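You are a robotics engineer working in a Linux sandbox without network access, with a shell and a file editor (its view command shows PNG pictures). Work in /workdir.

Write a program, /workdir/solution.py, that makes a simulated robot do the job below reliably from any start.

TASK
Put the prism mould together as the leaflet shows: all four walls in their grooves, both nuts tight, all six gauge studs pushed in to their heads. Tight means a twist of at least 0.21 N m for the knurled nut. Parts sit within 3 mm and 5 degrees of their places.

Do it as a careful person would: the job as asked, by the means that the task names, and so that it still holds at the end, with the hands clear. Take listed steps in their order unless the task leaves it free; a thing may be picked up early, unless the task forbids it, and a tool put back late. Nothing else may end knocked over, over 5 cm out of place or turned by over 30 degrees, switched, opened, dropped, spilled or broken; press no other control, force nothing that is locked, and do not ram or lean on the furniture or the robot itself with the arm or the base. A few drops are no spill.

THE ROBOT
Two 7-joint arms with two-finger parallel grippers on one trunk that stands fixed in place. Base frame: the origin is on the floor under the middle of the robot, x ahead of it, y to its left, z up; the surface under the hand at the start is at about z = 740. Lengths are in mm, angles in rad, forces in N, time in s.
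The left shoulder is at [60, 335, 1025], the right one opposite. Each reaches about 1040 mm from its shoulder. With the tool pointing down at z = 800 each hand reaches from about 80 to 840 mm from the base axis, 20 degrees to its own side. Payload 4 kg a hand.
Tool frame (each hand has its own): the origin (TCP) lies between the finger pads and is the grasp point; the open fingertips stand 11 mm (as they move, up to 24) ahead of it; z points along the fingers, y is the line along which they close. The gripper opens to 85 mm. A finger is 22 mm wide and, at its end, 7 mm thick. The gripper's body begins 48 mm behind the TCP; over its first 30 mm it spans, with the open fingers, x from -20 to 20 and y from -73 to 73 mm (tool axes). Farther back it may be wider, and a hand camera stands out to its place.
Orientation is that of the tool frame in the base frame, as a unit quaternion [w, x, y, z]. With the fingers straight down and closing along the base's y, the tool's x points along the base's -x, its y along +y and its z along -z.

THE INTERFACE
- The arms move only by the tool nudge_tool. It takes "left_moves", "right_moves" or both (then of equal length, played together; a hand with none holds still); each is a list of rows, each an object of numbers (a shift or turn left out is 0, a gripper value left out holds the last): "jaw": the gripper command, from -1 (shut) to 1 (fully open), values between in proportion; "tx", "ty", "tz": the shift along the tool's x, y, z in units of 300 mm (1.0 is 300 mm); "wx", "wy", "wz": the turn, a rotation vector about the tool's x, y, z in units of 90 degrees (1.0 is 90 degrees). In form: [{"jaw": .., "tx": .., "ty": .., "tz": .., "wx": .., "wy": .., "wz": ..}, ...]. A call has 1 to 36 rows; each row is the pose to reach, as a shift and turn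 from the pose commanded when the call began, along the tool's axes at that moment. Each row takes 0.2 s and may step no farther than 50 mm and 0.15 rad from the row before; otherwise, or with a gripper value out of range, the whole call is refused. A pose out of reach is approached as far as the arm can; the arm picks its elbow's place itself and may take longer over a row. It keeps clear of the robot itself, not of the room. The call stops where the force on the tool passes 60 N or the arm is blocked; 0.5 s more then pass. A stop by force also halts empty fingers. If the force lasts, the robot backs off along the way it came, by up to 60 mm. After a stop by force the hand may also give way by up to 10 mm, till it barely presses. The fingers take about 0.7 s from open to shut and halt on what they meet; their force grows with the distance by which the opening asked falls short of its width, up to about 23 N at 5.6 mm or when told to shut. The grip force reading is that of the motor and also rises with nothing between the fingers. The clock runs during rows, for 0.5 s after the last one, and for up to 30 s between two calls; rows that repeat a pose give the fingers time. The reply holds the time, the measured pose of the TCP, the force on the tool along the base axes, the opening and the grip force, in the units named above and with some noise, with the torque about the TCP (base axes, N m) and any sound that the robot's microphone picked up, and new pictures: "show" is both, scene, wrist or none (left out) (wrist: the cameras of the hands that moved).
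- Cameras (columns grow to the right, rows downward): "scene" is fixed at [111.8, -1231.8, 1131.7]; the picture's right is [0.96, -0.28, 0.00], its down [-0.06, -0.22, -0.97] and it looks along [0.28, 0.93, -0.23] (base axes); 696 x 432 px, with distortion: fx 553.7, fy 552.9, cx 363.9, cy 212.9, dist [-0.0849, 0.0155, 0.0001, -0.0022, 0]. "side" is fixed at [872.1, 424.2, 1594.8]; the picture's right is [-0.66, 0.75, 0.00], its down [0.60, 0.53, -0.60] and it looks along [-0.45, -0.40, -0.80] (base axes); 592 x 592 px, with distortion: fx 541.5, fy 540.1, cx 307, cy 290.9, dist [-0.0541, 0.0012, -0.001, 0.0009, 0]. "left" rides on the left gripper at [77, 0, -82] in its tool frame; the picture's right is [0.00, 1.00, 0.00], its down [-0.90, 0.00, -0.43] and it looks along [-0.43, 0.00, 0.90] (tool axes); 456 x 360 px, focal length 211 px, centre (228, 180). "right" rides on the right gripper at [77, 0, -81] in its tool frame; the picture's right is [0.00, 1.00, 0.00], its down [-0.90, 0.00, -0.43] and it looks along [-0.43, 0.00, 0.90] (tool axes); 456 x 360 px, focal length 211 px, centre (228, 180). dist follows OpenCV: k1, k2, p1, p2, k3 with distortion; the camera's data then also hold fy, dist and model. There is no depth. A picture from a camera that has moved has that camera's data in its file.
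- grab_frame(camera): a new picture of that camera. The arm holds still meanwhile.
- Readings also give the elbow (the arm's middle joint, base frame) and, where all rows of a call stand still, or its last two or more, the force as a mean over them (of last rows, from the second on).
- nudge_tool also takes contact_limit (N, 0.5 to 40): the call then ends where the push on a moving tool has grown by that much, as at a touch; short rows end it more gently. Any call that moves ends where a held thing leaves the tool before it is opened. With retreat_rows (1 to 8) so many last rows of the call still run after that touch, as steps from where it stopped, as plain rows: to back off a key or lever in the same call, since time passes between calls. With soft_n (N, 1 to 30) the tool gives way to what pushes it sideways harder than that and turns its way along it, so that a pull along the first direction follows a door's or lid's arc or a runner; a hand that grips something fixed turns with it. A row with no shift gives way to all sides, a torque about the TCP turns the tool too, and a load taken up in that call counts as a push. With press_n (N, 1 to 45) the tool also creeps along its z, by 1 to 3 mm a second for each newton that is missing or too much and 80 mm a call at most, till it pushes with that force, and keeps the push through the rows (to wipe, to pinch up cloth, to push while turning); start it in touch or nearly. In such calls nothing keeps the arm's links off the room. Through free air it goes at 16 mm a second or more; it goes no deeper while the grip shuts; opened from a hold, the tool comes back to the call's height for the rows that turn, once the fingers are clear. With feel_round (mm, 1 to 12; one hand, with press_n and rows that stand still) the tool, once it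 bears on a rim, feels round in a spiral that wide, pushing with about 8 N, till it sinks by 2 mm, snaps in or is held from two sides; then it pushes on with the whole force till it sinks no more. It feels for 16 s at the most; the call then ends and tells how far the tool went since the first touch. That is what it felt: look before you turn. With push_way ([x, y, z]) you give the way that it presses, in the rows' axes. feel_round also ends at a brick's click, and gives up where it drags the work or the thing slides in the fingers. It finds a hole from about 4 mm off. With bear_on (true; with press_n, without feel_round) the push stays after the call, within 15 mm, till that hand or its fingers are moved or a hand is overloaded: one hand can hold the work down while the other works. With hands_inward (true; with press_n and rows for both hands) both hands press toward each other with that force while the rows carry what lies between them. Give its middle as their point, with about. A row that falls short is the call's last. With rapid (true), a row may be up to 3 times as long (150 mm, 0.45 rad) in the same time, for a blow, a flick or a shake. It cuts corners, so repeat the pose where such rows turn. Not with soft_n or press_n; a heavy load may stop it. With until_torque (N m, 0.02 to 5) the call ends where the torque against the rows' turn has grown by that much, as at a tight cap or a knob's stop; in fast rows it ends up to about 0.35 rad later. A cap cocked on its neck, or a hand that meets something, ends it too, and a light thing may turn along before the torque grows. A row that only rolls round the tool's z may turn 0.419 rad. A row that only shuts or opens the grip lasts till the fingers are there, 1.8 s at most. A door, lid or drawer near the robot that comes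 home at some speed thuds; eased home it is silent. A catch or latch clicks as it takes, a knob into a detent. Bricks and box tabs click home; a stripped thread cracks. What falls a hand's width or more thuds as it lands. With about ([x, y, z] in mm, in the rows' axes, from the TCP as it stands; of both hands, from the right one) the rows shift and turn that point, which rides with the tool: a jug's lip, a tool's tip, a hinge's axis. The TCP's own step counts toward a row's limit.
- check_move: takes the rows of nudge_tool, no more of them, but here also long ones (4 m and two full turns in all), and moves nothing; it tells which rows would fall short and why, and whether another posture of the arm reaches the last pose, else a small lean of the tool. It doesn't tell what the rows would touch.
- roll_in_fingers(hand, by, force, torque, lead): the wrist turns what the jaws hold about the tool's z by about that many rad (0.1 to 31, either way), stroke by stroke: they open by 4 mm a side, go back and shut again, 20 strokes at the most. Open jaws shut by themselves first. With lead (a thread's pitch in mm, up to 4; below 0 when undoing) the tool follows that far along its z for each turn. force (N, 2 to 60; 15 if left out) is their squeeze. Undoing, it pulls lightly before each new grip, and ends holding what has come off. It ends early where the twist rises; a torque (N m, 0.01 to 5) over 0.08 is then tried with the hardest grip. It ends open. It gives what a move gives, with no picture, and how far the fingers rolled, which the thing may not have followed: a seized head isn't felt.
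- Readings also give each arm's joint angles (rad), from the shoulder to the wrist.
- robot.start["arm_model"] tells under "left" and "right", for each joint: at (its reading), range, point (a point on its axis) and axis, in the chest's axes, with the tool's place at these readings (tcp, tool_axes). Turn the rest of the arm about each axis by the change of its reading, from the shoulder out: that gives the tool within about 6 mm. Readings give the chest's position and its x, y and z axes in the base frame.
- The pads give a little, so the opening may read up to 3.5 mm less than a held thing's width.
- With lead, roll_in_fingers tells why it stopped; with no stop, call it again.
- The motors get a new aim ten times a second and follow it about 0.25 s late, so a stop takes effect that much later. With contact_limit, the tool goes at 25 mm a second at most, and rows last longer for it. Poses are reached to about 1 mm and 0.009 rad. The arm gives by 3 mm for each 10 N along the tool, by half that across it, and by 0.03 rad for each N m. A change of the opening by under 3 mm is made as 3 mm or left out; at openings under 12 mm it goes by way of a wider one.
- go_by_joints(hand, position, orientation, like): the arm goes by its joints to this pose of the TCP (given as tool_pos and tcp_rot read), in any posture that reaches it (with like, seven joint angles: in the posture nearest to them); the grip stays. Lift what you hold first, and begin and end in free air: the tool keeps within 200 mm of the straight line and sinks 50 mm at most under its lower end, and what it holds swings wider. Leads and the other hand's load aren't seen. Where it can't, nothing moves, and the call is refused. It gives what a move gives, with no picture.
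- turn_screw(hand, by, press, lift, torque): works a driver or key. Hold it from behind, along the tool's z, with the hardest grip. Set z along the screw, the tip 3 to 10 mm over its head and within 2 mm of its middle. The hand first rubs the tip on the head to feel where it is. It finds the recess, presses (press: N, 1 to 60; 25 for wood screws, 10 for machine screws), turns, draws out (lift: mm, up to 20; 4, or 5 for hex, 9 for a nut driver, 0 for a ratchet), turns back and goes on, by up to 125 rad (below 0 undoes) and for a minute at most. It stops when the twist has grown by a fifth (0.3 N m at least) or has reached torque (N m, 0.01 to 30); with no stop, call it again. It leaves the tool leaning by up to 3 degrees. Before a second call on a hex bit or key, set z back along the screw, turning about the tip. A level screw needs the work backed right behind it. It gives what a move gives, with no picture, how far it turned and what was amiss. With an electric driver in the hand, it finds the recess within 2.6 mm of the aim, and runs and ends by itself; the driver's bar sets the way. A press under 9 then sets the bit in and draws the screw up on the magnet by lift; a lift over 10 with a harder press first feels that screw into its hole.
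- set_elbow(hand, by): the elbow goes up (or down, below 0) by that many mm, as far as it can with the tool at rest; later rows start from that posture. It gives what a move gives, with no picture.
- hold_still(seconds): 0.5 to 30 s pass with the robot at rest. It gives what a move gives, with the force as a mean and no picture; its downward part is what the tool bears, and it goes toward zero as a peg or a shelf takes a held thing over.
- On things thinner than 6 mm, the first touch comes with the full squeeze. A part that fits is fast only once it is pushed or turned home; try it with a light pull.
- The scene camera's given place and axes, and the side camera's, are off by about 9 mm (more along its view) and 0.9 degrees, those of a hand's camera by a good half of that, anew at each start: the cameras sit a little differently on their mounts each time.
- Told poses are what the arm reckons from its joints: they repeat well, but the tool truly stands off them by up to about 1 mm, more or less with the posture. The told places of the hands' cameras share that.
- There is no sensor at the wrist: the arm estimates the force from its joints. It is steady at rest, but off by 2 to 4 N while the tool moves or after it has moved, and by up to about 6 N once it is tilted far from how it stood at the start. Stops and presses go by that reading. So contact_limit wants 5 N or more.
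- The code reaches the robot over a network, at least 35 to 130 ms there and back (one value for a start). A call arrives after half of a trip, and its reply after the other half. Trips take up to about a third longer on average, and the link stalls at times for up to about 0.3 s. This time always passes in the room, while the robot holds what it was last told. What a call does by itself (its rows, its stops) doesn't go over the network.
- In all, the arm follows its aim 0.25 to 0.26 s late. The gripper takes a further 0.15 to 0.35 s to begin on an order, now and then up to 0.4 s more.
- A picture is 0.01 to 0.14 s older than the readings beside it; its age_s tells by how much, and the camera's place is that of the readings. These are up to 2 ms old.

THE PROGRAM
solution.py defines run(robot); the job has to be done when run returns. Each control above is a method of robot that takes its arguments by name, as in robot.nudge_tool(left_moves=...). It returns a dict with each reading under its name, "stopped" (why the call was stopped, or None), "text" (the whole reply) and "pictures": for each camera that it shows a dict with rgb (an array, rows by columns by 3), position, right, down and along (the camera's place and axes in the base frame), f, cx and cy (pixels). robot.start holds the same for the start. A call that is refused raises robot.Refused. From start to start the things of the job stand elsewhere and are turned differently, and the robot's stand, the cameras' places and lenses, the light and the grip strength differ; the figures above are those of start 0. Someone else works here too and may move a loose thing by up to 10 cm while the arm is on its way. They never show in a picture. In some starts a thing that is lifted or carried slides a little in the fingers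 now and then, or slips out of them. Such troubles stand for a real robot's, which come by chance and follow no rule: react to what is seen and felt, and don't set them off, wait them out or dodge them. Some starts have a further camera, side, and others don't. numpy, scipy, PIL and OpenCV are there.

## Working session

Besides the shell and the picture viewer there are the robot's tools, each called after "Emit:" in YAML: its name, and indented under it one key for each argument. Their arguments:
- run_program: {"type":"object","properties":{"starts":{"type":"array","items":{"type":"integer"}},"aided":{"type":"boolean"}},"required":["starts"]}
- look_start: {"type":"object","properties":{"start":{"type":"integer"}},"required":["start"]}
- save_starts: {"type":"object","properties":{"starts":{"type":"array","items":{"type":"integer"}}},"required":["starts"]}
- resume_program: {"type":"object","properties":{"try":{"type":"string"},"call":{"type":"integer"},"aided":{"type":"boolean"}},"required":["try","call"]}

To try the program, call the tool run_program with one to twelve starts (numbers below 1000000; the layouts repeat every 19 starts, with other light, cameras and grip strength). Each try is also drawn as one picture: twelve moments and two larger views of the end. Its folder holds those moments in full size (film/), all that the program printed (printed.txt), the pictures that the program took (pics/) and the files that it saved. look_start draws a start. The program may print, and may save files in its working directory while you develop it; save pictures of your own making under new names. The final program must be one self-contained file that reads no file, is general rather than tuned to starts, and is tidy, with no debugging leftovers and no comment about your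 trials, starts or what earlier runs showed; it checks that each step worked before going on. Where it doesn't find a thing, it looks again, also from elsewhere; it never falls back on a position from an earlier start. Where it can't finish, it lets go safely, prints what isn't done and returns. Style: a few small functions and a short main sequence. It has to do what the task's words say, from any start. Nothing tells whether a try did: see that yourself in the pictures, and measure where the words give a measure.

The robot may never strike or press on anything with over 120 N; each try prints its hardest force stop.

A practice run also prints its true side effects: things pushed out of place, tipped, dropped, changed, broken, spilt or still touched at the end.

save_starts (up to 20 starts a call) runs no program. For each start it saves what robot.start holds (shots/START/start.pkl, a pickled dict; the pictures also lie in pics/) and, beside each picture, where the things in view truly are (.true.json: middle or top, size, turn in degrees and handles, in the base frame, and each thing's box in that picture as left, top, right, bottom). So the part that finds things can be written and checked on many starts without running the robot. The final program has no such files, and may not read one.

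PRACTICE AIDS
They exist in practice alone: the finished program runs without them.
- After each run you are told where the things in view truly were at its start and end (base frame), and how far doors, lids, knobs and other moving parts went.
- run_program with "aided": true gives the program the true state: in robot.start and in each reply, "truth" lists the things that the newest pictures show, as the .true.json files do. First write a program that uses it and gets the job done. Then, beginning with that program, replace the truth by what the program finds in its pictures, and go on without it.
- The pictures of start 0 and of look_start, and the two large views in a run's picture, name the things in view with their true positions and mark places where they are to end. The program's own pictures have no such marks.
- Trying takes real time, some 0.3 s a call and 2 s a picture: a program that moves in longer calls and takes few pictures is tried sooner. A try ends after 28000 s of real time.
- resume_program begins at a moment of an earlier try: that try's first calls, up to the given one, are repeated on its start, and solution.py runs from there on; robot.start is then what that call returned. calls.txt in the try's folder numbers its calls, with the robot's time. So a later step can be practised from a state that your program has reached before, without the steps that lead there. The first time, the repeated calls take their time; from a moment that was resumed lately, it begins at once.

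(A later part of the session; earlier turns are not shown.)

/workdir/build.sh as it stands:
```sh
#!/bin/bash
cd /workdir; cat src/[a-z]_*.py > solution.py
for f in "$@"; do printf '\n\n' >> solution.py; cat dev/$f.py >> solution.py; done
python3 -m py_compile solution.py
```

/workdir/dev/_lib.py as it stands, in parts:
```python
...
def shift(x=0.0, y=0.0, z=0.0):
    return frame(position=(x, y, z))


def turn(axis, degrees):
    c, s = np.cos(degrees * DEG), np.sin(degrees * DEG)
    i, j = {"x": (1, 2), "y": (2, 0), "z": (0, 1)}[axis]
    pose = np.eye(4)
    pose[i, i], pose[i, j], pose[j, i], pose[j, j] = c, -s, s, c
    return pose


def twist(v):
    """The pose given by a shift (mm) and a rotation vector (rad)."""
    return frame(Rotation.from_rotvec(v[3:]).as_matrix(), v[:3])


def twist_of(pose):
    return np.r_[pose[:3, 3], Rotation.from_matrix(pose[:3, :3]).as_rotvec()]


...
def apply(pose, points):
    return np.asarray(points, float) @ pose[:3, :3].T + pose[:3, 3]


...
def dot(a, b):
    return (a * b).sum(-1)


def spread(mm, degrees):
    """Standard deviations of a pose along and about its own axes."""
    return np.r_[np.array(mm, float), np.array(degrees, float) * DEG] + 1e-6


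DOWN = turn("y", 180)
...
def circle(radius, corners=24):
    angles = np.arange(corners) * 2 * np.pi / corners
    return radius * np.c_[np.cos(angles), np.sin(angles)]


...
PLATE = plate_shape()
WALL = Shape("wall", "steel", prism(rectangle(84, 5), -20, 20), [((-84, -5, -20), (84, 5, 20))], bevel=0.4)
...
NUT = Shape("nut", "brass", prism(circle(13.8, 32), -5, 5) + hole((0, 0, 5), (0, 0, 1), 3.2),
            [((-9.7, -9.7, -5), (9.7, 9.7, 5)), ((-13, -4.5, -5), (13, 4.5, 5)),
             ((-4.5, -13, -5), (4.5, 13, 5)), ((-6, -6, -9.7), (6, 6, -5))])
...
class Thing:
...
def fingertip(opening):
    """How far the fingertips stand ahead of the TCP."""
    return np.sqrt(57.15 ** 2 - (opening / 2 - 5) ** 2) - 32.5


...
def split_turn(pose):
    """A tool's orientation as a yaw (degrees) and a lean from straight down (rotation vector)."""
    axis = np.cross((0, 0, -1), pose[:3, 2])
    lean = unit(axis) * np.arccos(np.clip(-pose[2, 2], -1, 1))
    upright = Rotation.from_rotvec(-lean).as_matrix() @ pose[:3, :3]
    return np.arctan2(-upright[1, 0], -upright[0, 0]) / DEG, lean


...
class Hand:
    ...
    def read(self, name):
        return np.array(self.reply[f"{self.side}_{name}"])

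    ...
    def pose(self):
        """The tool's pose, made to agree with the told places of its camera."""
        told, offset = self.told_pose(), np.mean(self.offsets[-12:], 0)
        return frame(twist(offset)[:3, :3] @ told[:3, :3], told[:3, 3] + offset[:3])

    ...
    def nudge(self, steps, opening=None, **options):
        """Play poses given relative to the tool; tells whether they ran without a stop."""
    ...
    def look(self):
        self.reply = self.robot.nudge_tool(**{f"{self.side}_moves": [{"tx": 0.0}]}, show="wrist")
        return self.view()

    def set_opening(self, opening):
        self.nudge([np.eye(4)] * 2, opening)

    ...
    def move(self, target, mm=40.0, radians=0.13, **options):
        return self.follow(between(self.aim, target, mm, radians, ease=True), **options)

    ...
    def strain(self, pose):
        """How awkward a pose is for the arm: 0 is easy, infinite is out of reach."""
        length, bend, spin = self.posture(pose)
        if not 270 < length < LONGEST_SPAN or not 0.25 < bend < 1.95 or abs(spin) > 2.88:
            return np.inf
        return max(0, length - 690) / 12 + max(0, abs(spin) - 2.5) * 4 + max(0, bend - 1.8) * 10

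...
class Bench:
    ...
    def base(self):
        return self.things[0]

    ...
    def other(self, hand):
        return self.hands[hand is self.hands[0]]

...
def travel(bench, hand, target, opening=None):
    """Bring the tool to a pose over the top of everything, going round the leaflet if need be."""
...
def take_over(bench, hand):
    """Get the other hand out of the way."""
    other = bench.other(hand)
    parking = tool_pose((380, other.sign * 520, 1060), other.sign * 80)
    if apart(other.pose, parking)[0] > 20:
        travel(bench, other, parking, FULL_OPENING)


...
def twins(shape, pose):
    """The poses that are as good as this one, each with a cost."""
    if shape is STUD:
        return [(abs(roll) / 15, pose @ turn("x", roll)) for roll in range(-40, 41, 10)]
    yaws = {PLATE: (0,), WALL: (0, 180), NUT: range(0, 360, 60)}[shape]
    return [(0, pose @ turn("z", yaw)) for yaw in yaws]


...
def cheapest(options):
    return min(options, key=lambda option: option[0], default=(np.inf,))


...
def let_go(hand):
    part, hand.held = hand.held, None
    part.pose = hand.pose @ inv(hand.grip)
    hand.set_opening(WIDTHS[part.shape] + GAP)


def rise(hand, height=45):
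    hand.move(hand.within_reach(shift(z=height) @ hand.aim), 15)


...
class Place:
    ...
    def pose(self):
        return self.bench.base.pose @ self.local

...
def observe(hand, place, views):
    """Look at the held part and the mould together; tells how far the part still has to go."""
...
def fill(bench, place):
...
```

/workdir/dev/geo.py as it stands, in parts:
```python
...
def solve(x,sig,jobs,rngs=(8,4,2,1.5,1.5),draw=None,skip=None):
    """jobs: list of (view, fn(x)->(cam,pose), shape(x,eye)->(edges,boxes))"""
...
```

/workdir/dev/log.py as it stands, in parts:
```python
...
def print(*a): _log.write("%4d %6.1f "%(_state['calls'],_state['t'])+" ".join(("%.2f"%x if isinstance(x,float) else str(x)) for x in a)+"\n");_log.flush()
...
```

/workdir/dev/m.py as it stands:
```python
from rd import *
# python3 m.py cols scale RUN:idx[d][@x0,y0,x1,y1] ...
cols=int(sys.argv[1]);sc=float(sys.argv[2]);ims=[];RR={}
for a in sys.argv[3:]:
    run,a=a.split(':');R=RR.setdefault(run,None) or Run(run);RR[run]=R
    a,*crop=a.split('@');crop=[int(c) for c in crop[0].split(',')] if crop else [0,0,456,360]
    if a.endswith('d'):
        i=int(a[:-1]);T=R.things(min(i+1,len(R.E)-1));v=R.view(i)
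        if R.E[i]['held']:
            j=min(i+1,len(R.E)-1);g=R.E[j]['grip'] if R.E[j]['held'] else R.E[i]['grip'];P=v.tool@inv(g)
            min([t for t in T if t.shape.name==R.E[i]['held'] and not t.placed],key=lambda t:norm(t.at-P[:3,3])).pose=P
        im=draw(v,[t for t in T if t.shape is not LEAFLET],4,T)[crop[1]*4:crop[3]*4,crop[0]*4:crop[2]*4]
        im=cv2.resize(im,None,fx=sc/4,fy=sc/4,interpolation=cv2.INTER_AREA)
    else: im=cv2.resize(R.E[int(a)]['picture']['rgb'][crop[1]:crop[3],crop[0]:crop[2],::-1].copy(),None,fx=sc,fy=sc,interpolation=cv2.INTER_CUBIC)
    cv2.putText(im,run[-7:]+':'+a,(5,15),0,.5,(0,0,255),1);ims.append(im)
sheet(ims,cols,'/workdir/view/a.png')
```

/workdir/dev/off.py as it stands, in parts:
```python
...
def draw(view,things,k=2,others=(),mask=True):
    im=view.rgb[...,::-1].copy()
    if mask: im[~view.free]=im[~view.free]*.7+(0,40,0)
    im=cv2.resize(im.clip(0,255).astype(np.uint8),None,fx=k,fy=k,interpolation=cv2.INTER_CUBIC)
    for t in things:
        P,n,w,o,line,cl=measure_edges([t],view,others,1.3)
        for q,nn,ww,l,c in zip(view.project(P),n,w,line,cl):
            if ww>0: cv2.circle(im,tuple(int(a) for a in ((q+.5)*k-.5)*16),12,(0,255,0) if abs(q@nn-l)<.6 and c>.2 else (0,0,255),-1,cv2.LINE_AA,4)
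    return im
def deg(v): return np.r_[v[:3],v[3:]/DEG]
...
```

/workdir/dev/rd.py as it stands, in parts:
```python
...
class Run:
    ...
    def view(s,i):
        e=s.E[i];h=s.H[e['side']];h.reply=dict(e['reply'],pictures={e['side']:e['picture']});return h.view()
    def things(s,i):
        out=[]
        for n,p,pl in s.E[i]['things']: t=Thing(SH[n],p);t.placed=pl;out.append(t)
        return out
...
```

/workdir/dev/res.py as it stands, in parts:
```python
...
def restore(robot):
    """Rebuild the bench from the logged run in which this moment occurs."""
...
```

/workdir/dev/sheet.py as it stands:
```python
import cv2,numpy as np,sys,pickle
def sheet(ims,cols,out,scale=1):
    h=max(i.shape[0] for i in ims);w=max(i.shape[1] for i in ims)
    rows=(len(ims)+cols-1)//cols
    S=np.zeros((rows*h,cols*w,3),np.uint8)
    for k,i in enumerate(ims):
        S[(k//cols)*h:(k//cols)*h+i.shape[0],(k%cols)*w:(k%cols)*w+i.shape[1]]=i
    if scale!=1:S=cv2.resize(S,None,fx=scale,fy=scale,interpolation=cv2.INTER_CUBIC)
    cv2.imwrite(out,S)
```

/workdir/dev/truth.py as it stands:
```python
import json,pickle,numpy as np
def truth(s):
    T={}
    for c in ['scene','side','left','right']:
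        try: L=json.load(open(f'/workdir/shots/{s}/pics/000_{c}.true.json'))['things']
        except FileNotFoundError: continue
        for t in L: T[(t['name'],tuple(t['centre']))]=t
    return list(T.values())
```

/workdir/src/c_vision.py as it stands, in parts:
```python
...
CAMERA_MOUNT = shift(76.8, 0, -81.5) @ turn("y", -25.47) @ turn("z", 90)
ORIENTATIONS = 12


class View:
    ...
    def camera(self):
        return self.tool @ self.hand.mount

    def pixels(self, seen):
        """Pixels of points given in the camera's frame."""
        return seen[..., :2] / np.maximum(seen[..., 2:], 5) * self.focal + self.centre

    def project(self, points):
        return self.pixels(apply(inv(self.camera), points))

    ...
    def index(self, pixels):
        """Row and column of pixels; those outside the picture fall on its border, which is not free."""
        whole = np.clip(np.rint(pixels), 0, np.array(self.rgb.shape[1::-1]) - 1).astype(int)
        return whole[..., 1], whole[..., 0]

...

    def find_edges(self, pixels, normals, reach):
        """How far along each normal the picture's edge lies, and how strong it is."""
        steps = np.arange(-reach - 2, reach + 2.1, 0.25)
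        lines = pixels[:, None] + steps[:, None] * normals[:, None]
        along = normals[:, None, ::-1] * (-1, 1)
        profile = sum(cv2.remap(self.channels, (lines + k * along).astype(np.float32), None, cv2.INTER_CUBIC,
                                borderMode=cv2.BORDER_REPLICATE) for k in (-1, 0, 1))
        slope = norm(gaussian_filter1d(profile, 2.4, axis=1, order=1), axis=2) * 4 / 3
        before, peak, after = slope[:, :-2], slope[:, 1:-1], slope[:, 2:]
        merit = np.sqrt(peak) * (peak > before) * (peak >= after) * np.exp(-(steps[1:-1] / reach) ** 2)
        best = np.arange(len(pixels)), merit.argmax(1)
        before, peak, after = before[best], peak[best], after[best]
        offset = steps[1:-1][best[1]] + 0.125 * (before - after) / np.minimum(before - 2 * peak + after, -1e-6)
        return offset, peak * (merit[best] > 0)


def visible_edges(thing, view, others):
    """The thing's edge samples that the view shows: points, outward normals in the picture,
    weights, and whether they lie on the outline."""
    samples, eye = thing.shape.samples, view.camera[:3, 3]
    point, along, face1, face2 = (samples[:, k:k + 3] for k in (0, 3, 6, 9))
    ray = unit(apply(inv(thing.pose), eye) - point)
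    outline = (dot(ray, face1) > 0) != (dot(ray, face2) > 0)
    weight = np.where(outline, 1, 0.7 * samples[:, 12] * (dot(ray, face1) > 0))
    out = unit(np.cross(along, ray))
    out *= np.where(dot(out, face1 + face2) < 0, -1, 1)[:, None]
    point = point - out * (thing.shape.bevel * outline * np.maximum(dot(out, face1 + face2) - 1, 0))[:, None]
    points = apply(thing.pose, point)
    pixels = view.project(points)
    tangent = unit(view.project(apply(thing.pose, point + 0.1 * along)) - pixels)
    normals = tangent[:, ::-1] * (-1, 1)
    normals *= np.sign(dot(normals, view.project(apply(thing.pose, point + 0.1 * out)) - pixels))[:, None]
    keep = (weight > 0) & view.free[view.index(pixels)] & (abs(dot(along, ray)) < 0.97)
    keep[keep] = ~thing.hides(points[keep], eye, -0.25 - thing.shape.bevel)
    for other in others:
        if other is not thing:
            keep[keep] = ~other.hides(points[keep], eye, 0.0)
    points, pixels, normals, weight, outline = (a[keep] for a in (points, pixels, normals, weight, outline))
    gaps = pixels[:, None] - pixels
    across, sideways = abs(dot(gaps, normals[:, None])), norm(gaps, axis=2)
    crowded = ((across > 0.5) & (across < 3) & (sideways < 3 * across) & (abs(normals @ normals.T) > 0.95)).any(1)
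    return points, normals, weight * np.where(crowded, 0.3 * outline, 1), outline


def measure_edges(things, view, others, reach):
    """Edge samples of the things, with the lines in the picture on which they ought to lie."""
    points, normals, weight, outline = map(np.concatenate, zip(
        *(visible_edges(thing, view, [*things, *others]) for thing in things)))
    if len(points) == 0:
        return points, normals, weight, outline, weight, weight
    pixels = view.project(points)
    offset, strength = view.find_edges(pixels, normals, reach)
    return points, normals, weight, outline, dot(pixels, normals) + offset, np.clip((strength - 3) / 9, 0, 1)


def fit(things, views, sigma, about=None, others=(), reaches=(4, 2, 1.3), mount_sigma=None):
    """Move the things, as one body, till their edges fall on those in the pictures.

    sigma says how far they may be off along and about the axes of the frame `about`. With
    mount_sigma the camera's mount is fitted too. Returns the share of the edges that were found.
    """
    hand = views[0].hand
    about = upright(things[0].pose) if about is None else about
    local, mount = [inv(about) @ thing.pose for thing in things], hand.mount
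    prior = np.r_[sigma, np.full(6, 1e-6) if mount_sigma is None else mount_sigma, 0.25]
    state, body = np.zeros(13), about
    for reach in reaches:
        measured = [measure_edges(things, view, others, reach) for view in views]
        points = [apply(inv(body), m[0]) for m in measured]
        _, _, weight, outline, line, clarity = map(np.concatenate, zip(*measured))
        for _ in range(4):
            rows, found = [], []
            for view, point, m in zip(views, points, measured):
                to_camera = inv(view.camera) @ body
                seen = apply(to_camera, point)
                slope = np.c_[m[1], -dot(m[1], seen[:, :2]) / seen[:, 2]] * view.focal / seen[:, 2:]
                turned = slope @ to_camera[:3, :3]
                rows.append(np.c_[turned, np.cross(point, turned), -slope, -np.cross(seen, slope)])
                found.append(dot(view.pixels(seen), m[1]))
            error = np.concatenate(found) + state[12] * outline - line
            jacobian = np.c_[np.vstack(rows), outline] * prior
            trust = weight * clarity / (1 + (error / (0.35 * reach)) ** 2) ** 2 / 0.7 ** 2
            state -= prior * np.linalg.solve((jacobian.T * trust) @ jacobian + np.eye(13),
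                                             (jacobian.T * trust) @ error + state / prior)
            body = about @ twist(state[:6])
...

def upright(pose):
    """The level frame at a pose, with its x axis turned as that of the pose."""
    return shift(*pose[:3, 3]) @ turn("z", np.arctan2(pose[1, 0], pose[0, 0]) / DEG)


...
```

```bash
cd /workdir && cat > dev/t_probe.py <<'E'
def run(robot):
    try:
        bench,places=restore(robot)
        left=[h for h in bench.hands if h.held][0];right=bench.other(left);part=left.held
        # wall into an inner groove: play at several depths
        place=places[5];hand=left
        place.local=cheapest((hand.strain(bench.base.pose@g@hand.grip),g) for _,g in twins(WALL,place.local))[1]
        views=[]
        at=lambda d,a=0,b=0: bench.base.pose@shift(a,b,d)@place.local@hand.grip
        travel(bench,hand,at(62));observe(hand,place,views)
        for a in(-30,30):
            hand.move(at(62,a),8);observe(hand,place,views)
        hand.move(at(44),4);observe(hand,place,views)
        for d in (38.5,36.5,33,20):
            hand.move(at(d),1.5,contact_limit=10);print('DEPTH',d);observe(hand,place,views)
            for a,b in((2.5,0),(-2.5,0),(0,2.5),(0,-2.5)):
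                hand.nudge([inv(at(d))@at(d,a,b)]*3);print('PROBE',d,a,b,hand.force);observe(hand,place,views)
                hand.nudge([inv(at(d,a,b))@at(d)]*2)
        hand.move(at(-1),1.5,contact_limit=8);let_go(hand);rise(hand);part.pose=place.pose;part.placed=True
        hand=right;take_over(bench,hand)
        for place in places[2:4]:
            nut=place.pose;best=None
            yaw0=min(range(0,360,15),key=lambda y:max(hand.strain(nut@turn('z',y+k)@DOWN) for k in(0,45,90)))
            g=lambda y,h: nut@shift(z=-5+h)@turn('z',yaw0+y)@DOWN@shift(z=-fingertip(28))
            travel(bench,hand,g(0,25),85)
            # camera straight above the corner
            for h in(25,10):
              for y in(0,90):
                p=g(y,h);cam=apply(p@hand.mount,[0,0,0]);p[:2,3]+=(nut[:2,3]-cam[:2])*.8
                hand.move(p,15);hand.look()
            hand.move(g(0,25),15);hand.set_opening(40);hand.move(g(0,0),5,contact_limit=10)
            for y in np.arange(0,-91,-7.5)[::-1]+90:
                hand.move(g(y,0),5);hand.set_opening(0);print('WIDTH',y,split_turn(hand.pose)[0],hand.opening,hand.read('gripper_force'));hand.set_opening(36)
            rise(hand)
    except Exception: print(traceback.format_exc())
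E
./build.sh log res t_probe
```

```text
(no output)
```

Emit:
resume_program:
  try: "008_start14"
  call: 143

```text
start 14: the program ran to its end; ended at 1016 s after 172 calls; force stops 0; side effects: none; picture: runs/010_start14/film.png
truly, at the start (base frame, mm): mould base middle [525.0, 36.0, 774.0], turned -90.0 degrees; end plate middle [741.0, -12.0, 760.0], turned 173.0 degrees; end plate middle [547.0, 213.0, 760.0], turned 90.0 degrees; mould wall middle [602.0, 332.0, 766.0], turned -73.0 degrees; mould wall middle [650.0, 347.0, 766.0], turned -73.0 degrees; mould wall middle [477.0, 369.0, 760.0], turned -64.0 degrees; mould wall middle [686.0, 81.0, 760.0], turned 93.0 degrees; gauge stud middle [397.0, -126.0, 747.0], turned -113.0 degrees; gauge stud middle [537.0, -225.0, 747.0], turned -92.0 degrees; gauge stud middle [624.0, -197.0, 747.0], turned -115.0 degrees; gauge stud middle [434.0, -351.0, 747.0], turned -91.0 degrees; gauge stud middle [490.0, -340.0, 747.0], turned -111.0 degrees; gauge stud middle [663.0, -280.0, 747.0], turned -68.0 degrees; knurled nut middle [688.0, -214.0, 747.0], turned -172.0 degrees; knurled nut middle [566.0, -163.0, 747.0], turned -96.0 degrees; wooden holder middle [674.0, 355.0, 748.0], turned -73.0 degrees
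truly, at the end (base frame, mm): mould base middle [525.0, 36.0, 774.0], turned -90.0 degrees; end plate middle [526.0, -51.0, 774.0], turned -90.0 degrees; end plate middle [525.0, 124.0, 774.0], turned 90.0 degrees; mould wall middle [602.0, 332.0, 766.0], turned -73.0 degrees; mould wall middle [650.0, 347.0, 766.0], turned -73.0 degrees; mould wall middle [550.0, 37.0, 774.0], turned 90.0 degrees; mould wall middle [686.0, 81.0, 760.0], turned 93.0 degrees; gauge stud middle [397.0, -126.0, 747.0], turned -113.0 degrees; gauge stud middle [537.0, -225.0, 747.0], turned -92.0 degrees; gauge stud middle [624.0, -197.0, 747.0], turned -115.0 degrees; gauge stud middle [434.0, -351.0, 747.0], turned -91.0 degrees; gauge stud middle [490.0, -340.0, 747.0], turned -111.0 degrees; gauge stud middle [663.0, -280.0, 747.0], turned -68.0 degrees; knurled nut middle [433.0, 124.0, 801.0], turned 103.0 degrees; knurled nut middle [617.0, -52.0, 801.0], turned -9.0 degrees; leaflet middle [940.0, 46.0, 873.0], turned -95.0 degrees
```

```bash
cd /workdir && d=$(ls -d runs/* | tail -1) && echo $d && grep -E "DEPTH|PROBE|off|WIDTH|Error|Trouble|view.*right" $d/dbg.txt | cut -c13-110
```

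```text
runs/010_start14
  view 0 right
  view 2 right
  view 3 right
  view 4 right
  view 5 right
  view 6 right
  view 7 right
  view 8 right
  view 9 right
  view 18 right
  view 19 right
  view 20 right
  view 21 right
  view 22 right
  view 23 right
   off [-1.34 1.45 61.81 | 0.10 -0.67 -0.70] gap 62.69
   off [0.26 29.65 63.01 | -0.10 -0.44 -0.03] gap 63.59
   off [-0.77 -29.80 61.64 | 0.17 0.34 0.19] gap 62.08
   off [0.13 -0.53 44.19 | -0.08 -0.43 0.07] gap 44.75
DEPTH 38.50
   off [0.21 -0.04 38.74 | 0.09 0.28 0.07] gap 39.11
PROBE 38.50 2.50 0 [ 2.9  0.3 -5. ]
   off [-0.86 -0.88 38.66 | 0.19 0.16 0.68] gap 38.87
PROBE 38.50 -2.50 0 [-2.2 -0.5 -4.9]
   off [0.79 1.40 38.50 | -0.28 -0.06 -0.28] gap 38.58
PROBE 38.50 0 2.50 [-0.9  2.4 -4.4]
   off [1.45 0.47 38.34 | -0.19 0.06 0.01] gap 38.42
PROBE 38.50 0 -2.50 [ 0.4  0.1 -3.6]
   off [-1.82 0.03 38.35 | -0.20 -0.06 0.11] gap 38.43
DEPTH 36.50
   off [-0.03 -0.15 36.68 | -0.06 -0.24 0.33] gap 37.00
PROBE 36.50 2.50 0 [ 3.4 -1.2 -3.9]
   off [-0.54 -0.63 36.85 | 0.21 0.08 0.45] gap 36.95
PROBE 36.50 -2.50 0 [-2.5 -0.2 -4.9]
   off [0.31 1.76 36.54 | -0.09 0.23 -0.57] gap 36.84
PROBE 36.50 0 2.50 [ 1.8  1.2 -3.3]
   off [1.42 0.12 36.93 | 0.19 0.29 0.04] gap 37.31
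PROBE 36.50 0 -2.50 [-0.4 -0.7 -4.2]
   off [-2.14 0.01 36.76 | 0.11 0.33 -0.05] gap 37.19
DEPTH 33
   off [0.64 0.34 33.05 | -0.07 -0.46 0.05] gap 33.66
PROBE 33 2.50 0 [ 3.4 -2.4 -6.5]
   off [0.43 -0.03 33.00 | 0.30 -0.61 0.09] gap 33.81
PROBE 33 -2.50 0 [-2.4 -0.9 -4.5]
   off [0.43 1.00 32.88 | -0.40 -0.45 0.08] gap 33.47
PROBE 33 0 2.50 [ 2.1  2.4 -5.1]
   off [1.30 0.10 32.83 | -0.09 -0.12 0.10] gap 32.99
PROBE 33 0 -2.50 [ 3.1 -3.9 -5.7]
   off [0.30 -0.03 33.52 | 0.14 -0.64 0.13] gap 34.37
DEPTH 20
   off [0.57 0.23 20.79 | -0.10 -0.01 -0.05] gap 20.80
PROBE 20 2.50 0 [ 6.6 -4.2 -4.5]
   off [0.53 0.08 20.60 | 0.41 -0.14 0.04] gap 20.79
PROBE 20 -2.50 0 [-0.6 -2.4 -3.6]
   off [0.57 0.39 18.72 | -0.26 0.08 -0.04] gap 18.83
PROBE 20 0 2.50 [ 0.6  1.4 -5. ]
   off [0.69 0.28 19.01 | -0.04 0.11 0.05] gap 19.15
PROBE 20 0 -2.50 [ 2.6 -4.9 -4.8]
   off [0.56 0.20 20.22 | 0.08 -0.47 0.05] gap 20.84
  view 50 right
  view 51 right
  view 52 right
  view 53 right
WIDTH 0.00 -179.58 27.30 24.9
WIDTH 7.50 -172.47 27.50 24.8
WIDTH 15.00 -164.52 28.10 25.0
WIDTH 22.50 -157.19 27.50 24.4
WIDTH 30.00 -149.91 27.30 25.3
WIDTH 37.50 -142.12 27.50 24.8
WIDTH 45.00 -134.86 28.10 24.7
WIDTH 52.50 -127.06 27.50 25.1
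WIDTH 60.00 -119.78 27.30 24.9
WIDTH 67.50 -112.21 27.50 24.8
WIDTH 75.00 -104.83 28.10 25.1
WIDTH 82.50 -97.01 27.50 24.8
WIDTH 90.00 -89.96 27.30 24.6
  view 54 right
  view 55 right
  view 56 right
  view 57 right
WIDTH 0.00 75.25 28.10 25.5
WIDTH 7.50 82.66 28.10 24.4
WIDTH 15.00 90.44 27.50 25.1
WIDTH 22.50 97.50 27.30 24.3
WIDTH 30.00 105.16 28.10 24.8
WIDTH 37.50 112.80 28.10 24.8
WIDTH 45.00 120.37 27.50 25.0
WIDTH 52.50 127.75 27.30 24.7
WIDTH 60.00 135.44 28.10 24.6
WIDTH 67.50 142.98 28.10 24.9
WIDTH 75.00 150.16 27.50 24.7
WIDTH 82.50 157.81 27.30 24.8
WIDTH 90.00 165.59 28.10 24.9
```

```bash
cd /workdir/dev && python3 m.py 4 3 010_start14:50@150,10,300,160 010_start14:51@150,10,300,160 010_start14:52@150,10,300,160 010_start14:53@150,10,300,160 010_start14:54@150,10,300,160 010_start14:55@150,10,300,160 010_start14:56@150,10,300,160 010_start14:57@150,10,300,160 010_start14:27@150,210,300,360 008_start14:53@150,210,300,360 008_start4:77@150,210,300,360 008_start3:53@150,210,300,360
```

```text
(no output)
```

View /workdir/view/a.png

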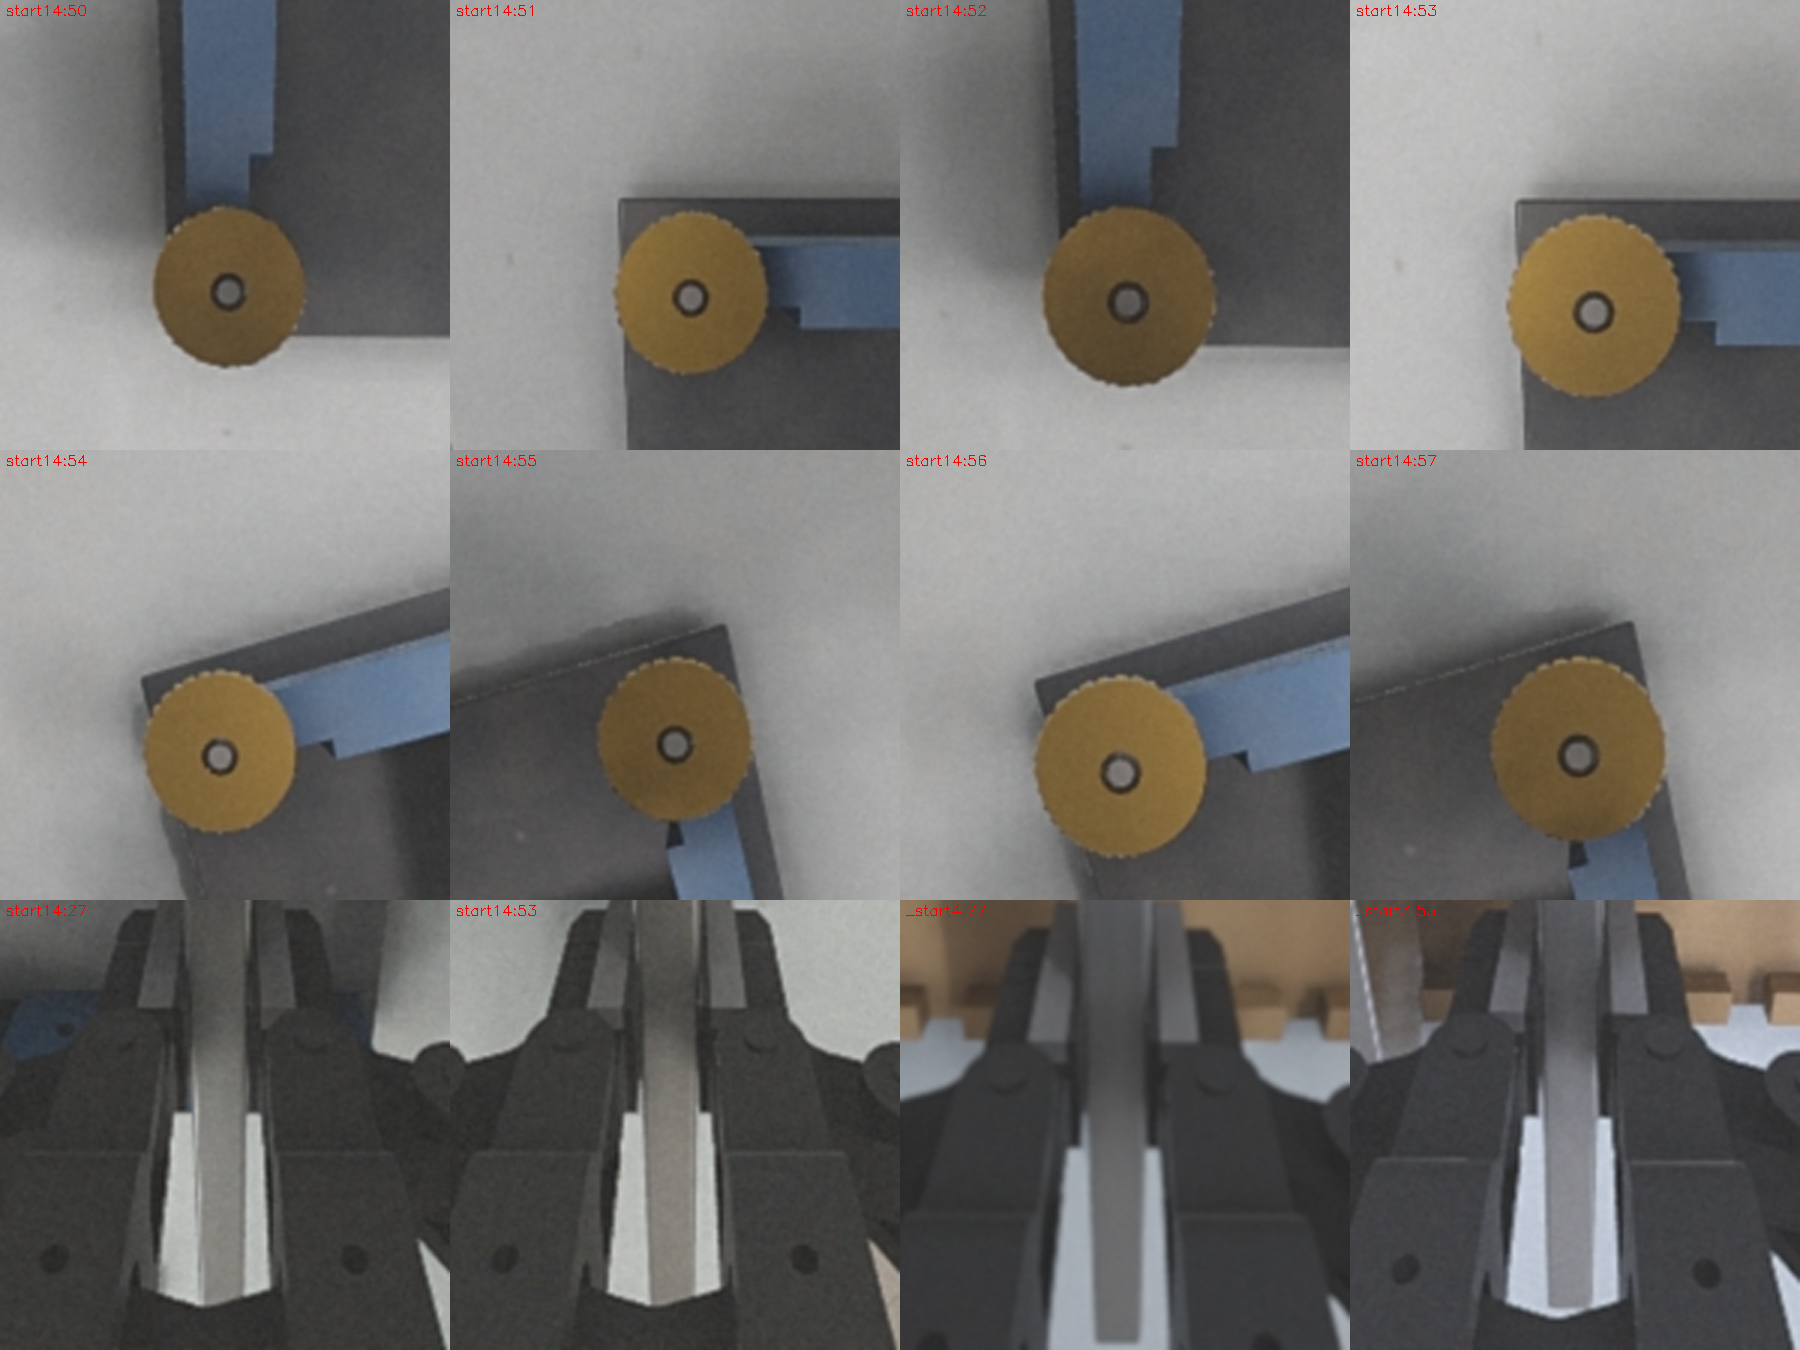

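```bash
cd /workdir && cp -r src /tmp/src_v1 && python3 - <<'E'
import re
p='/workdir/src/c_vision.py';s=open(p).read()
a=s.index('    def find_edges');b=s.index('def visible_edges')
s=s[:a]+'''    def find_edges(self, pixels, normals, reach):
        """How far along each normal the clearest few edges of the picture lie, and how strong they are."""
        steps = np.arange(-reach - 2, reach + 2.1, 0.25)
        lines = pixels[:, None] + steps[:, None] * normals[:, None]
        along = normals[:, None, ::-1] * (-1, 1)
        profile = sum(cv2.remap(self.channels, (lines + k * along).astype(np.float32), None, cv2.INTER_CUBIC,
                                borderMode=cv2.BORDER_REPLICATE) for k in (-1, 0, 1))
        slope = norm(gaussian_filter1d(profile, 2.4, axis=1, order=1), axis=2) * 4 / 3
        before, peak, after = slope[:, :-2], slope[:, 1:-1], slope[:, 2:]
        strength = peak * (peak > before) * (peak >= after)
        offset = steps[1:-1] + 0.125 * (before - after) / np.minimum(before - 2 * peak + after, -1e-6)
        best = np.arange(len(pixels))[:, None], np.argsort(-strength, axis=1)[:, :RIVAL_EDGES]
        return offset[best].clip(-99, 99), strength[best]


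'''+s[b:]
a=s.index('def measure_edges');b=s.index('def upright')
s=s[:a]+'''def measure_edges(things, view, others, reach):
    """For the things' edge samples in a view: how far off the picture's edges lie, how clear they are,
    the samples' weights, points and normals, and whether they lie on the outline."""
    points, normals, weight, outline = map(np.concatenate, zip(
        *(visible_edges(thing, view, [*things, *others]) for thing in things)))
    offset = strength = np.zeros((0, RIVAL_EDGES))
    if len(points):
        offset, strength = view.find_edges(view.project(points), normals, reach)
    return offset, np.clip((strength - 3) / 9, 0, 1) * np.sqrt((strength + 1) / (strength[:, :1] + 1)), \\
        weight, points, normals, outline


def edge_slopes(body, view, points, normals, outline):
    """How the edges move in the picture with the body's pose, the camera's mount and the glow round outlines."""
    to_camera, local = inv(view.camera) @ body, apply(inv(body), points)
    seen = apply(to_camera, local)
    slope = np.c_[normals, -dot(normals, seen[:, :2]) / seen[:, 2]] * view.focal / seen[:, 2:]
    turned = slope @ to_camera[:3, :3]
    return np.c_[turned, np.cross(local, turned), -slope, -np.cross(seen, slope), outline]


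def best_step(slopes, offset, clarity, weight, state, reach):
    """The step that brings most samples onto edges, tried from several beginnings, and the share found.
    Steps and state are in units of the expected spread."""
    unity = np.eye(len(state))
    scatter = np.linalg.cholesky(inv(unity + slopes.T @ slopes / (len(slopes) + 1) * (3 / reach) ** 2))
    steps = np.random.default_rng(0).normal(size=(int(6 * reach) if reach > 2 else 1, len(state))) @ scatter.T
    steps[0] = 0
    for width in np.geomspace(0.6 + 0.3 * reach, 0.4 + 0.08 * reach, 7):
        error = offset - (steps @ slopes.T)[..., None]
        nearness = 1 / (1 + (error / width) ** 2)
        merit = clarity * nearness
        trust = weight[:, None] * merit * nearness * (merit == merit.max(2, keepdims=True)) / 0.7 ** 2
        steps += np.linalg.solve((slopes.T * trust.sum(2)[:, None]) @ slopes + unity,
                                 (dot(trust, error) @ slopes - state - steps)[..., None])[..., 0]
    best = np.argmax(merit.max(2) @ weight - dot(state + steps, state + steps))
    found = (np.minimum(2 * clarity, 1) * (abs(error[best]) < 0.9)).max(1)
    return steps[best], found @ weight / (weight.sum() + 8)


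def fit(things, views, sigma, about=None, others=(), reaches=(4, 2, 1.3), mount_sigma=None):
    """Move the things, as one body, till their edges fall on those in the pictures.

    sigma says how far they may be off along and about the axes of the frame `about`. With
    mount_sigma the camera's mount is fitted too. Returns the share of the edges that were found.
    """
    hand = views[0].hand
    about = upright(things[0].pose) if about is None else about
    local, mount = [inv(about) @ thing.pose for thing in things], hand.mount
    prior = np.r_[sigma, np.zeros(6) if mount_sigma is None else mount_sigma, 0.25]
    state, body = np.zeros(13), about
    for reach in reaches:
        measured = [measure_edges(things, view, others, reach) for view in views]
        slopes = np.vstack([edge_slopes(body, view, *m[3:]) for view, m in zip(views, measured)]) * prior
        offset, clarity, weight = (np.concatenate([m[k] for m in measured]) for k in range(3))
        step, share = best_step(slopes, offset - slopes[:, 12:] * state[12], clarity, weight, state, reach)
        state += step
        body, hand.mount = about @ twist(state[:6] * prior[:6]), mount @ twist(state[6:12] * prior[6:12])
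        for thing, pose in zip(things, local):
            thing.pose = body @ pose
    return share


'''+s[b:]
s=s.replace("ORIENTATIONS = 12\n","ORIENTATIONS, RIVAL_EDGES = 12, 3\n")
open(p,'w').write(s)
p='/workdir/dev/off.py';s=open(p).read()
s=s.replace('''P,n,w,o,line,cl=measure_edges([t],view,others,1.3)
        for q,nn,ww,l,c in zip(view.project(P),n,w,line,cl):
            if ww>0: cv2.circle(im,tuple(int(a) for a in ((q+.5)*k-.5)*16),12,(0,255,0) if abs(q@nn-l)<.6 and c>.2 else (0,0,255),-1,cv2.LINE_AA,4)''','''off,cl,w,P,n,o=measure_edges([t],view,others,1.3)
        for q,ww,l,c in zip(view.project(P),w,off,cl):
            if ww>0: cv2.circle(im,tuple(int(a) for a in ((q+.5)*k-.5)*16),8*k,(0,255,0) if ((abs(l)<.6)&(c>.2)).any() else (0,0,255),-1,cv2.LINE_AA,4)''')
open(p,'w').write(s)
E
cat > dev/e1.py <<'E'
from rd import *
def f(P): return np.round(deg(twist_of(P)),2)
R=Run('010_start14')
for ids in([50,52],[51,53],[50,51,52,53],[54,56],[55,57],[54,55,56,57]):
    V=[R.view(i) for i in ids];T=R.things(ids[0]);M=[t for t in T if t.placed];B=M[0]
    cam=V[0].camera[:3,3];near=lambda sh:min([t for t in M if t.shape is sh],key=lambda t:norm(t.at-cam))
    N,P=near(NUT),near(PLATE);t0=time.time()
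    about=upright(B.pose);about[:3,3]=N.at
    s=fit([t for t in M if t.shape is not WALL],V,spread((3,3,1.5),(.25,.25,1)),about=about,others=M,reaches=(6,3,2,1.3));t1=time.time()-t0
    out=[]
    for t,sg in((B,spread((.5,.5,.3),(.05,.05,.1))),(P,spread((.5,.5,.1),(.02,.02,.2))),(N,spread((.7,.7,1.5),(.5,.5,0)))):
        c=Thing(t.shape,t.pose);sh=fit([c],V,sg,about=about,others=[m for m in M if m is not t],reaches=(2,1.3,1.3));out.append((sh,c.pose@inv(t.pose)))
    L=upright(P.pose);L[:3,3]=N.at
    print(ids,'%.2f %.2fs'%(s,t1),' | '.join('%.2f %s'%(sh,f(inv(L)@d@L)[[0,1,2,5]]) for sh,d in out))
E
cd dev && python3 e1.py
```

```text
[50, 52] 0.93 0.27s 0.91 [-0.02  0.15 -0.01 -0.  ] | 0.81 [-0.32 -0.06  0.    0.02] | 0.90 [ 0.02  0.05 -0.34 -0.  ]
[51, 53] 0.94 0.63s 0.96 [-0.02  0.2   0.13 -0.1 ] | 0.88 [-0.46 -0.02  0.02  0.04] | 0.91 [-0.01 -0.06  0.37  0.  ]
[50, 51, 52, 53] 0.87 0.88s 0.94 [-0.12  0.31 -0.01 -0.09] | 0.71 [-0.43  0.02  0.01  0.05] | 0.72 [-0.02 -0.06  0.17  0.  ]
[54, 56] 0.93 0.58s 0.88 [-0.09 -0.09 -0.02  0.08] | 0.92 [ 0.52  0.17 -0.01  0.07] | 0.90 [ 0.08 -0.45 -0.21 -0.  ]
[55, 57] 0.89 0.55s 0.90 [-0.62 -0.31 -0.05  0.03] | 0.96 [0.15 0.07 0.01 0.01] | 0.90 [-0.08 -0.43  0.12 -0.  ]
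[54, 55, 56, 57] 0.91 1.07s 0.90 [-0.44 -0.37  0.02  0.04] | 0.96 [ 0.3   0.17 -0.02  0.01] | 0.89 [ 0.07 -0.4   0.28 -0.  ]
```

```bash
cd /workdir && cat > dev/t_wall.py <<'E'
def run(robot):
    try:
        bench,places=restore(robot)
        hand=[h for h in bench.hands if h.held][0];part=hand.held
        place=places[7]
        place.local=cheapest((hand.strain(bench.base.pose@g@hand.grip),g) for _,g in twins(WALL,place.local))[1]
        side=np.sign(place.local[0,3]);views=[]
        away=lambda d,a,b=0: bench.base.pose@shift(-side*a,side*b,d)@place.local@hand.grip
        travel(bench,hand,away(62,0));observe(hand,place,views)
        hand.move(away(58,2),8);observe(hand,place,views)
        hand.move(away(43,2),4);observe(hand,place,views)
        hand.move(away(42,.6),4);observe(hand,place,views)
        for d in (38,34,30,24,18,12,6,-1):
            ok=hand.move(away(d,.5),1,contact_limit=10);observe(hand,place,views)
            if not ok: break
        let_go(hand);rise(hand,50);part.pose=place.pose;part.placed=True
        for place in places[8],places[11]:
            fill(bench,place)
    except Exception: print(traceback.format_exc())
E
./build.sh log res t_wall
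```

```text
(no output)
```

Emit:
resume_program:
  try: "008_start14"
  call: 143

```text
start 14: the program ran to its end; ended at 882 s after 69 calls; force stops 0; side effects: none; picture: runs/011_start14/film.png
truly, at the start (base frame, mm): mould base middle [525.0, 36.0, 774.0], turned -90.0 degrees; end plate middle [741.0, -12.0, 760.0], turned 173.0 degrees; end plate middle [547.0, 213.0, 760.0], turned 90.0 degrees; mould wall middle [602.0, 332.0, 766.0], turned -73.0 degrees; mould wall middle [650.0, 347.0, 766.0], turned -73.0 degrees; mould wall middle [477.0, 369.0, 760.0], turned -64.0 degrees; mould wall middle [686.0, 81.0, 760.0], turned 93.0 degrees; gauge stud middle [397.0, -126.0, 747.0], turned -113.0 degrees; gauge stud middle [537.0, -225.0, 747.0], turned -92.0 degrees; gauge stud middle [624.0, -197.0, 747.0], turned -115.0 degrees; gauge stud middle [434.0, -351.0, 747.0], turned -91.0 degrees; gauge stud middle [490.0, -340.0, 747.0], turned -111.0 degrees; gauge stud middle [663.0, -280.0, 747.0], turned -68.0 degrees; knurled nut middle [688.0, -214.0, 747.0], turned -172.0 degrees; knurled nut middle [566.0, -163.0, 747.0], turned -96.0 degrees; wooden holder middle [674.0, 355.0, 748.0], turned -73.0 degrees
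truly, at the end (base frame, mm): mould base middle [525.0, 36.0, 774.0], turned -90.0 degrees; end plate middle [526.0, -51.0, 774.0], turned -90.0 degrees; end plate middle [525.0, 125.0, 774.0], turned 90.0 degrees; mould wall middle [602.0, 332.0, 766.0], turned -73.0 degrees; mould wall middle [650.0, 347.0, 766.0], turned -73.0 degrees; mould wall middle [450.0, 37.0, 774.0], turned 90.0 degrees; mould wall middle [686.0, 81.0, 760.0], turned 93.0 degrees; gauge stud middle [575.0, 131.0, 774.0], turned -13.0 degrees; gauge stud middle [537.0, -225.0, 747.0], turned -92.0 degrees; gauge stud middle [624.0, -197.0, 747.0], turned -115.0 degrees; gauge stud middle [476.0, -58.0, 774.0], turned -13.0 degrees; gauge stud middle [490.0, -340.0, 747.0], turned -111.0 degrees; gauge stud middle [663.0, -280.0, 747.0], turned -68.0 degrees; knurled nut middle [433.0, 124.0, 801.0], turned 103.0 degrees; knurled nut middle [618.0, -51.0, 801.0], turned -10.0 degrees
```

```bash
cd /workdir && d=$(ls -d runs/* | tail -1) && echo $d && (awk '/plan/{exit} /off|>/' $d/dbg.txt;  awk '/plan/{f=1} f' $d/dbg.txt ) | cut -c1-150
```

```text
runs/011_start14
   2  747.6    off [-1.54 2.15 61.47 | -0.05 -0.28 -0.04] gap 61.84
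   4  749.5    off [-0.34 1.62 58.09 | -0.04 -0.10 -0.07] gap 58.22
   6  752.6    off [-0.02 1.86 43.19 | -0.02 -0.25 -0.10] gap 43.52
   8  754.8    off [0.17 0.63 41.79 | 0.03 -0.35 -0.24] gap 42.26
   9  757.2   > nudge_tool {'contact_limit': 10} [450.7  35.4 829.4] F [ 2.5 -1.9 -2.9] M [ 0.16  0.09 -0.12] 9.90 
  10  758.0    off [0.42 0.87 38.22 | -0.04 -0.19 -0.12] gap 38.46
  11  760.8   > nudge_tool {'contact_limit': 10} [450.5  35.4 826.2] F [ 2.3 -2.  -3.8] M [ 0.28 -0.14 -0.23] 9.90 
  12  761.5    off [0.30 0.68 35.01 | 0.05 -0.20 -0.31] gap 35.28
  13  764.0   > nudge_tool {'contact_limit': 10} [450.9  34.7 822.5] F [ 1.9 -2.7 -2. ] M [ 0.4   0.02 -0.15] 9.90 
  14  764.7    off [1.30 0.76 30.61 | 0.10 0.98 -0.20] gap 31.90
  15  767.8   > nudge_tool {'contact_limit': 10} [450.6  35.8 816. ] F [ 3.  -3.1 -1.9] M [ 0.16  0.03 -0.19] 9.90 
  16  768.5    off [0.93 0.85 25.52 | 0.31 0.08 -0.02] gap 25.63
  17  771.5   > nudge_tool {'contact_limit': 10} [450.7  35.9 811.8] F [ 1.2 -1.5  4.1] M [-0.29  0.   -0.09] 9.90 
  18  772.2    off [0.94 0.98 21.26 | 0.30 -0.23 0.04] gap 21.56
  19  775.6   > nudge_tool {'contact_limit': 10} [450.5  36.1 801.9] F [ 1.8 -4.7  4.3] M [-0.09  0.03  0.12] 9.90 
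  20  776.4    off [0.42 0.76 11.13 | 0.09 -0.56 -0.09] gap 11.87
  21  778.9   > nudge_tool {'contact_limit': 10} [450.5  36.  796.5] F [ 1.9 -3.1  4.1] M [-0.26  0.06  0.  ] 9.90 
  22  779.6    off [0.25 0.59 5.37 | -0.23 -0.83 -0.08] gap 6.47
  23  782.4   > nudge_tool {'contact_limit': 10} [449.9  36.1 789.6] F [ 2.4 -4.2  4.6] M [-0.15  0.02  0.08] 9.90 
  24  783.1    off [-0.06 0.01 -1.68 | -0.06 -1.82 -0.10] gap 0.72
  26  787.4 plan gauge stud 3.00 inf
  26  787.4 == gauge stud left True [ 393.51 -137.44  746.89] 90.30 [0.04 0.18 0.  ] (np.float64(556.5558500837117), np.float64(0.8659914308783665), n
  28  791.0   view 38 left
  28  791.0 close look 0.85 [-0.96 1.64 -0.01 | -0.00 -0.00 -3.40]
  31  796.3   > nudge_tool {'contact_limit': 10} [ 390.5 -141.2  766.7] F [-1.  -0.2  0.2] M [0.13 0.02 0.26] 28.70 
  32  797.8 gripped 15.90 24.4 [0.02 0.44 -0.02 | -0.07 -0.19 0.23]
  34  800.8   view 39 left
  34  800.8 held 0.77 [-0.68 0.65 -0.00 | -0.00 -0.03 0.06] 15.90 [ 1.4 -0.5 -1.2]
  36  808.6   view 40 left
  36  808.6 held 0.76 [0.55 0.75 0.08 | 0.00 0.01 -1.42] 15.90 [0.4 0.7 0.6]
  36  808.6 mould 0.92 [0.01 -0.37 0.50 | 0.06 0.17 -0.01] [525.04  36.18 753.46]
  36  808.6    off [-36.19 -1.03 -0.21 | -0.20 0.05 1.58] gap 36.19
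  38  811.0   view 41 left
  38  811.0 held 0.69 [0.10 0.07 0.04 | 0.00 -0.01 -0.08] 15.90 [-0.8 -0.2  0.5]
  38  811.0 mould 0.93 [0.01 -0.07 -0.02 | -0.00 -0.02 -0.02] [525.03  36.26 753.44]
  38  811.0    off [-30.27 -0.55 -0.01 | -0.16 0.07 -0.05] gap 30.27
  38  811.0 attempt 0 25
  39  812.1   > nudge_tool {'contact_limit': 10} [575.3 174.6 793.1] F [-0.6  0.8 -0.4] M [-0.09  0.01  0.11] 15.90 
  39  812.1    at mouth [-0.33 -0.44 -0.39 | -0.20 -0.00 -0.09]
  40  818.7   > nudge_tool {'contact_limit': 15} [576.1 167.1 793.6] F [-0.3 -0.3 -0.4] M [0.05 0.1  0.08] 15.90 
  41  819.5   view 42 left
  41  819.5 held 0.57 [0.07 -0.07 0.05 | 0.00 0.01 2.17] 15.90 [-0.3 -0.5 -0.6]
  41  819.5 mould 0.93 [-0.04 -0.03 -0.11 | -0.02 0.00 0.00] [525.07  36.29 753.32]
  41  819.5    off [-20.09 0.58 0.29 | -0.16 0.03 -2.21] gap 20.09
  41  819.5 attempt 1 None
  42  824.0   > nudge_tool {'contact_limit': 30} [575.1 146.4 793.7] F [-3.6  2.4  0.4] M [ 0.19 -0.02 -0.02] 15.90 
  43  824.8   view 43 left
  43  824.8 held 0.42 [0.29 0.01 -0.00 | 0.00 0.01 -0.75] 15.90 [-3.6  2.2  0.5]
  43  824.8 mould 0.92 [-0.09 -0.06 -0.24 | 0.00 0.01 -0.00] [525.17  36.35 753.08]
  43  824.8    off [1.13 -0.34 0.50 | 0.15 0.01 0.78] gap -1.13
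  45  827.3   view 44 left
  47  829.7   view 45 left
  47  829.7 plan gauge stud 3.00 inf
  47  829.7 == gauge stud right True [ 434.82 -338.23  746.96] -89.74 [-0.01  0.02  0.  ] (np.float64(497.4026414068872), np.float64(0.728871953489324
  50  842.2   view 46 right
  50  842.2 close look 0.80 [0.93 0.88 -0.02 | -0.00 0.00 -3.22]
  53  847.4   > nudge_tool {'contact_limit': 10} [ 434.3 -335.   766.8] F [-0.3 -1.3  2.3] M [ 0.2  -0.04  0.12] 29.30 
  54  848.8 gripped 15.90 24.3 [-0.09 0.22 -0.32 | -0.06 0.10 -0.10]
  56  851.7   view 47 right
  56  851.7 held 0.78 [-0.63 -0.03 -0.04 | 0.00 0.02 -0.33] 15.90 [-2.1  1.3  0.5]
  58  860.4   view 48 right
  58  860.4 held 0.81 [0.25 -0.19 0.09 | 0.00 -0.04 0.45] 15.90 [-1.8 -0.6  1.1]
  58  860.4 mould 0.91 [-1.48 -0.30 0.22 | -0.05 -0.02 -0.06] [526.64  36.66 753.3 ]
  58  860.4    off [-37.36 0.97 0.14 | -0.11 0.20 -0.52] gap 37.36
  60  862.7   view 49 right
  60  862.7 held 0.64 [0.37 1.33 0.05 | 0.00 -0.01 -2.72] 15.70 [-0.8  0.2  0.9]
  60  862.7 mould 0.89 [-0.05 0.06 0.20 | -0.00 -0.02 -0.03] [526.69  36.6  753.5 ]
  60  862.7    off [-30.06 -1.54 -0.23 | -0.17 0.21 2.74] gap 30.06
  60  862.7 attempt 0 25
  61  864.4   > nudge_tool {'contact_limit': 10} [ 475.  -101.3  793.7] F [ 0.9 -0.5  0.9] M [0.19 0.11 0.11] 15.70 
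  61  864.4    at mouth [-0.16 -0.13 0.20 | -0.01 -0.13 -0.24]
  62  871.0   > nudge_tool {'contact_limit': 15} [474.5 -93.2 793.5] F [-1.   1.1 -0.2] M [-0.02 -0.23  0.19] 15.70 
  63  871.8   view 50 right
  63  871.8 held 0.51 [0.25 -0.04 0.04 | -0.00 0.01 2.65] 15.70 [-1.4  1.1 -0.4]
  63  871.8 mould 0.88 [0.10 0.01 0.13 | 0.00 0.08 0.01] [526.58  36.59 753.63]
  63  871.8    off [-19.49 0.37 -0.03 | 0.10 -0.09 -2.82] gap 19.49
  63  871.8 attempt 1 None
  64  876.3   > nudge_tool {'contact_limit': 30} [475.5 -73.  794. ] F [ 2.8 -1.8  2. ] M [ 0.13 -0.16  0.01] 15.70 
  65  877.0   view 51 right
  65  877.0 held 0.31 [0.29 0.19 0.03 | 0.00 0.01 -0.20] 15.70 [ 2.7 -1.7  2.2]
  65  877.0 mould 0.85 [-0.02 0.10 -0.31 | 0.00 -0.03 0.00] [526.6   36.49 753.32]
  65  877.0    off [1.13 -1.15 0.63 | -0.31 0.15 -0.06] gap -1.13
  67  879.6   view 52 right
  69  882.0   view 53 right
```

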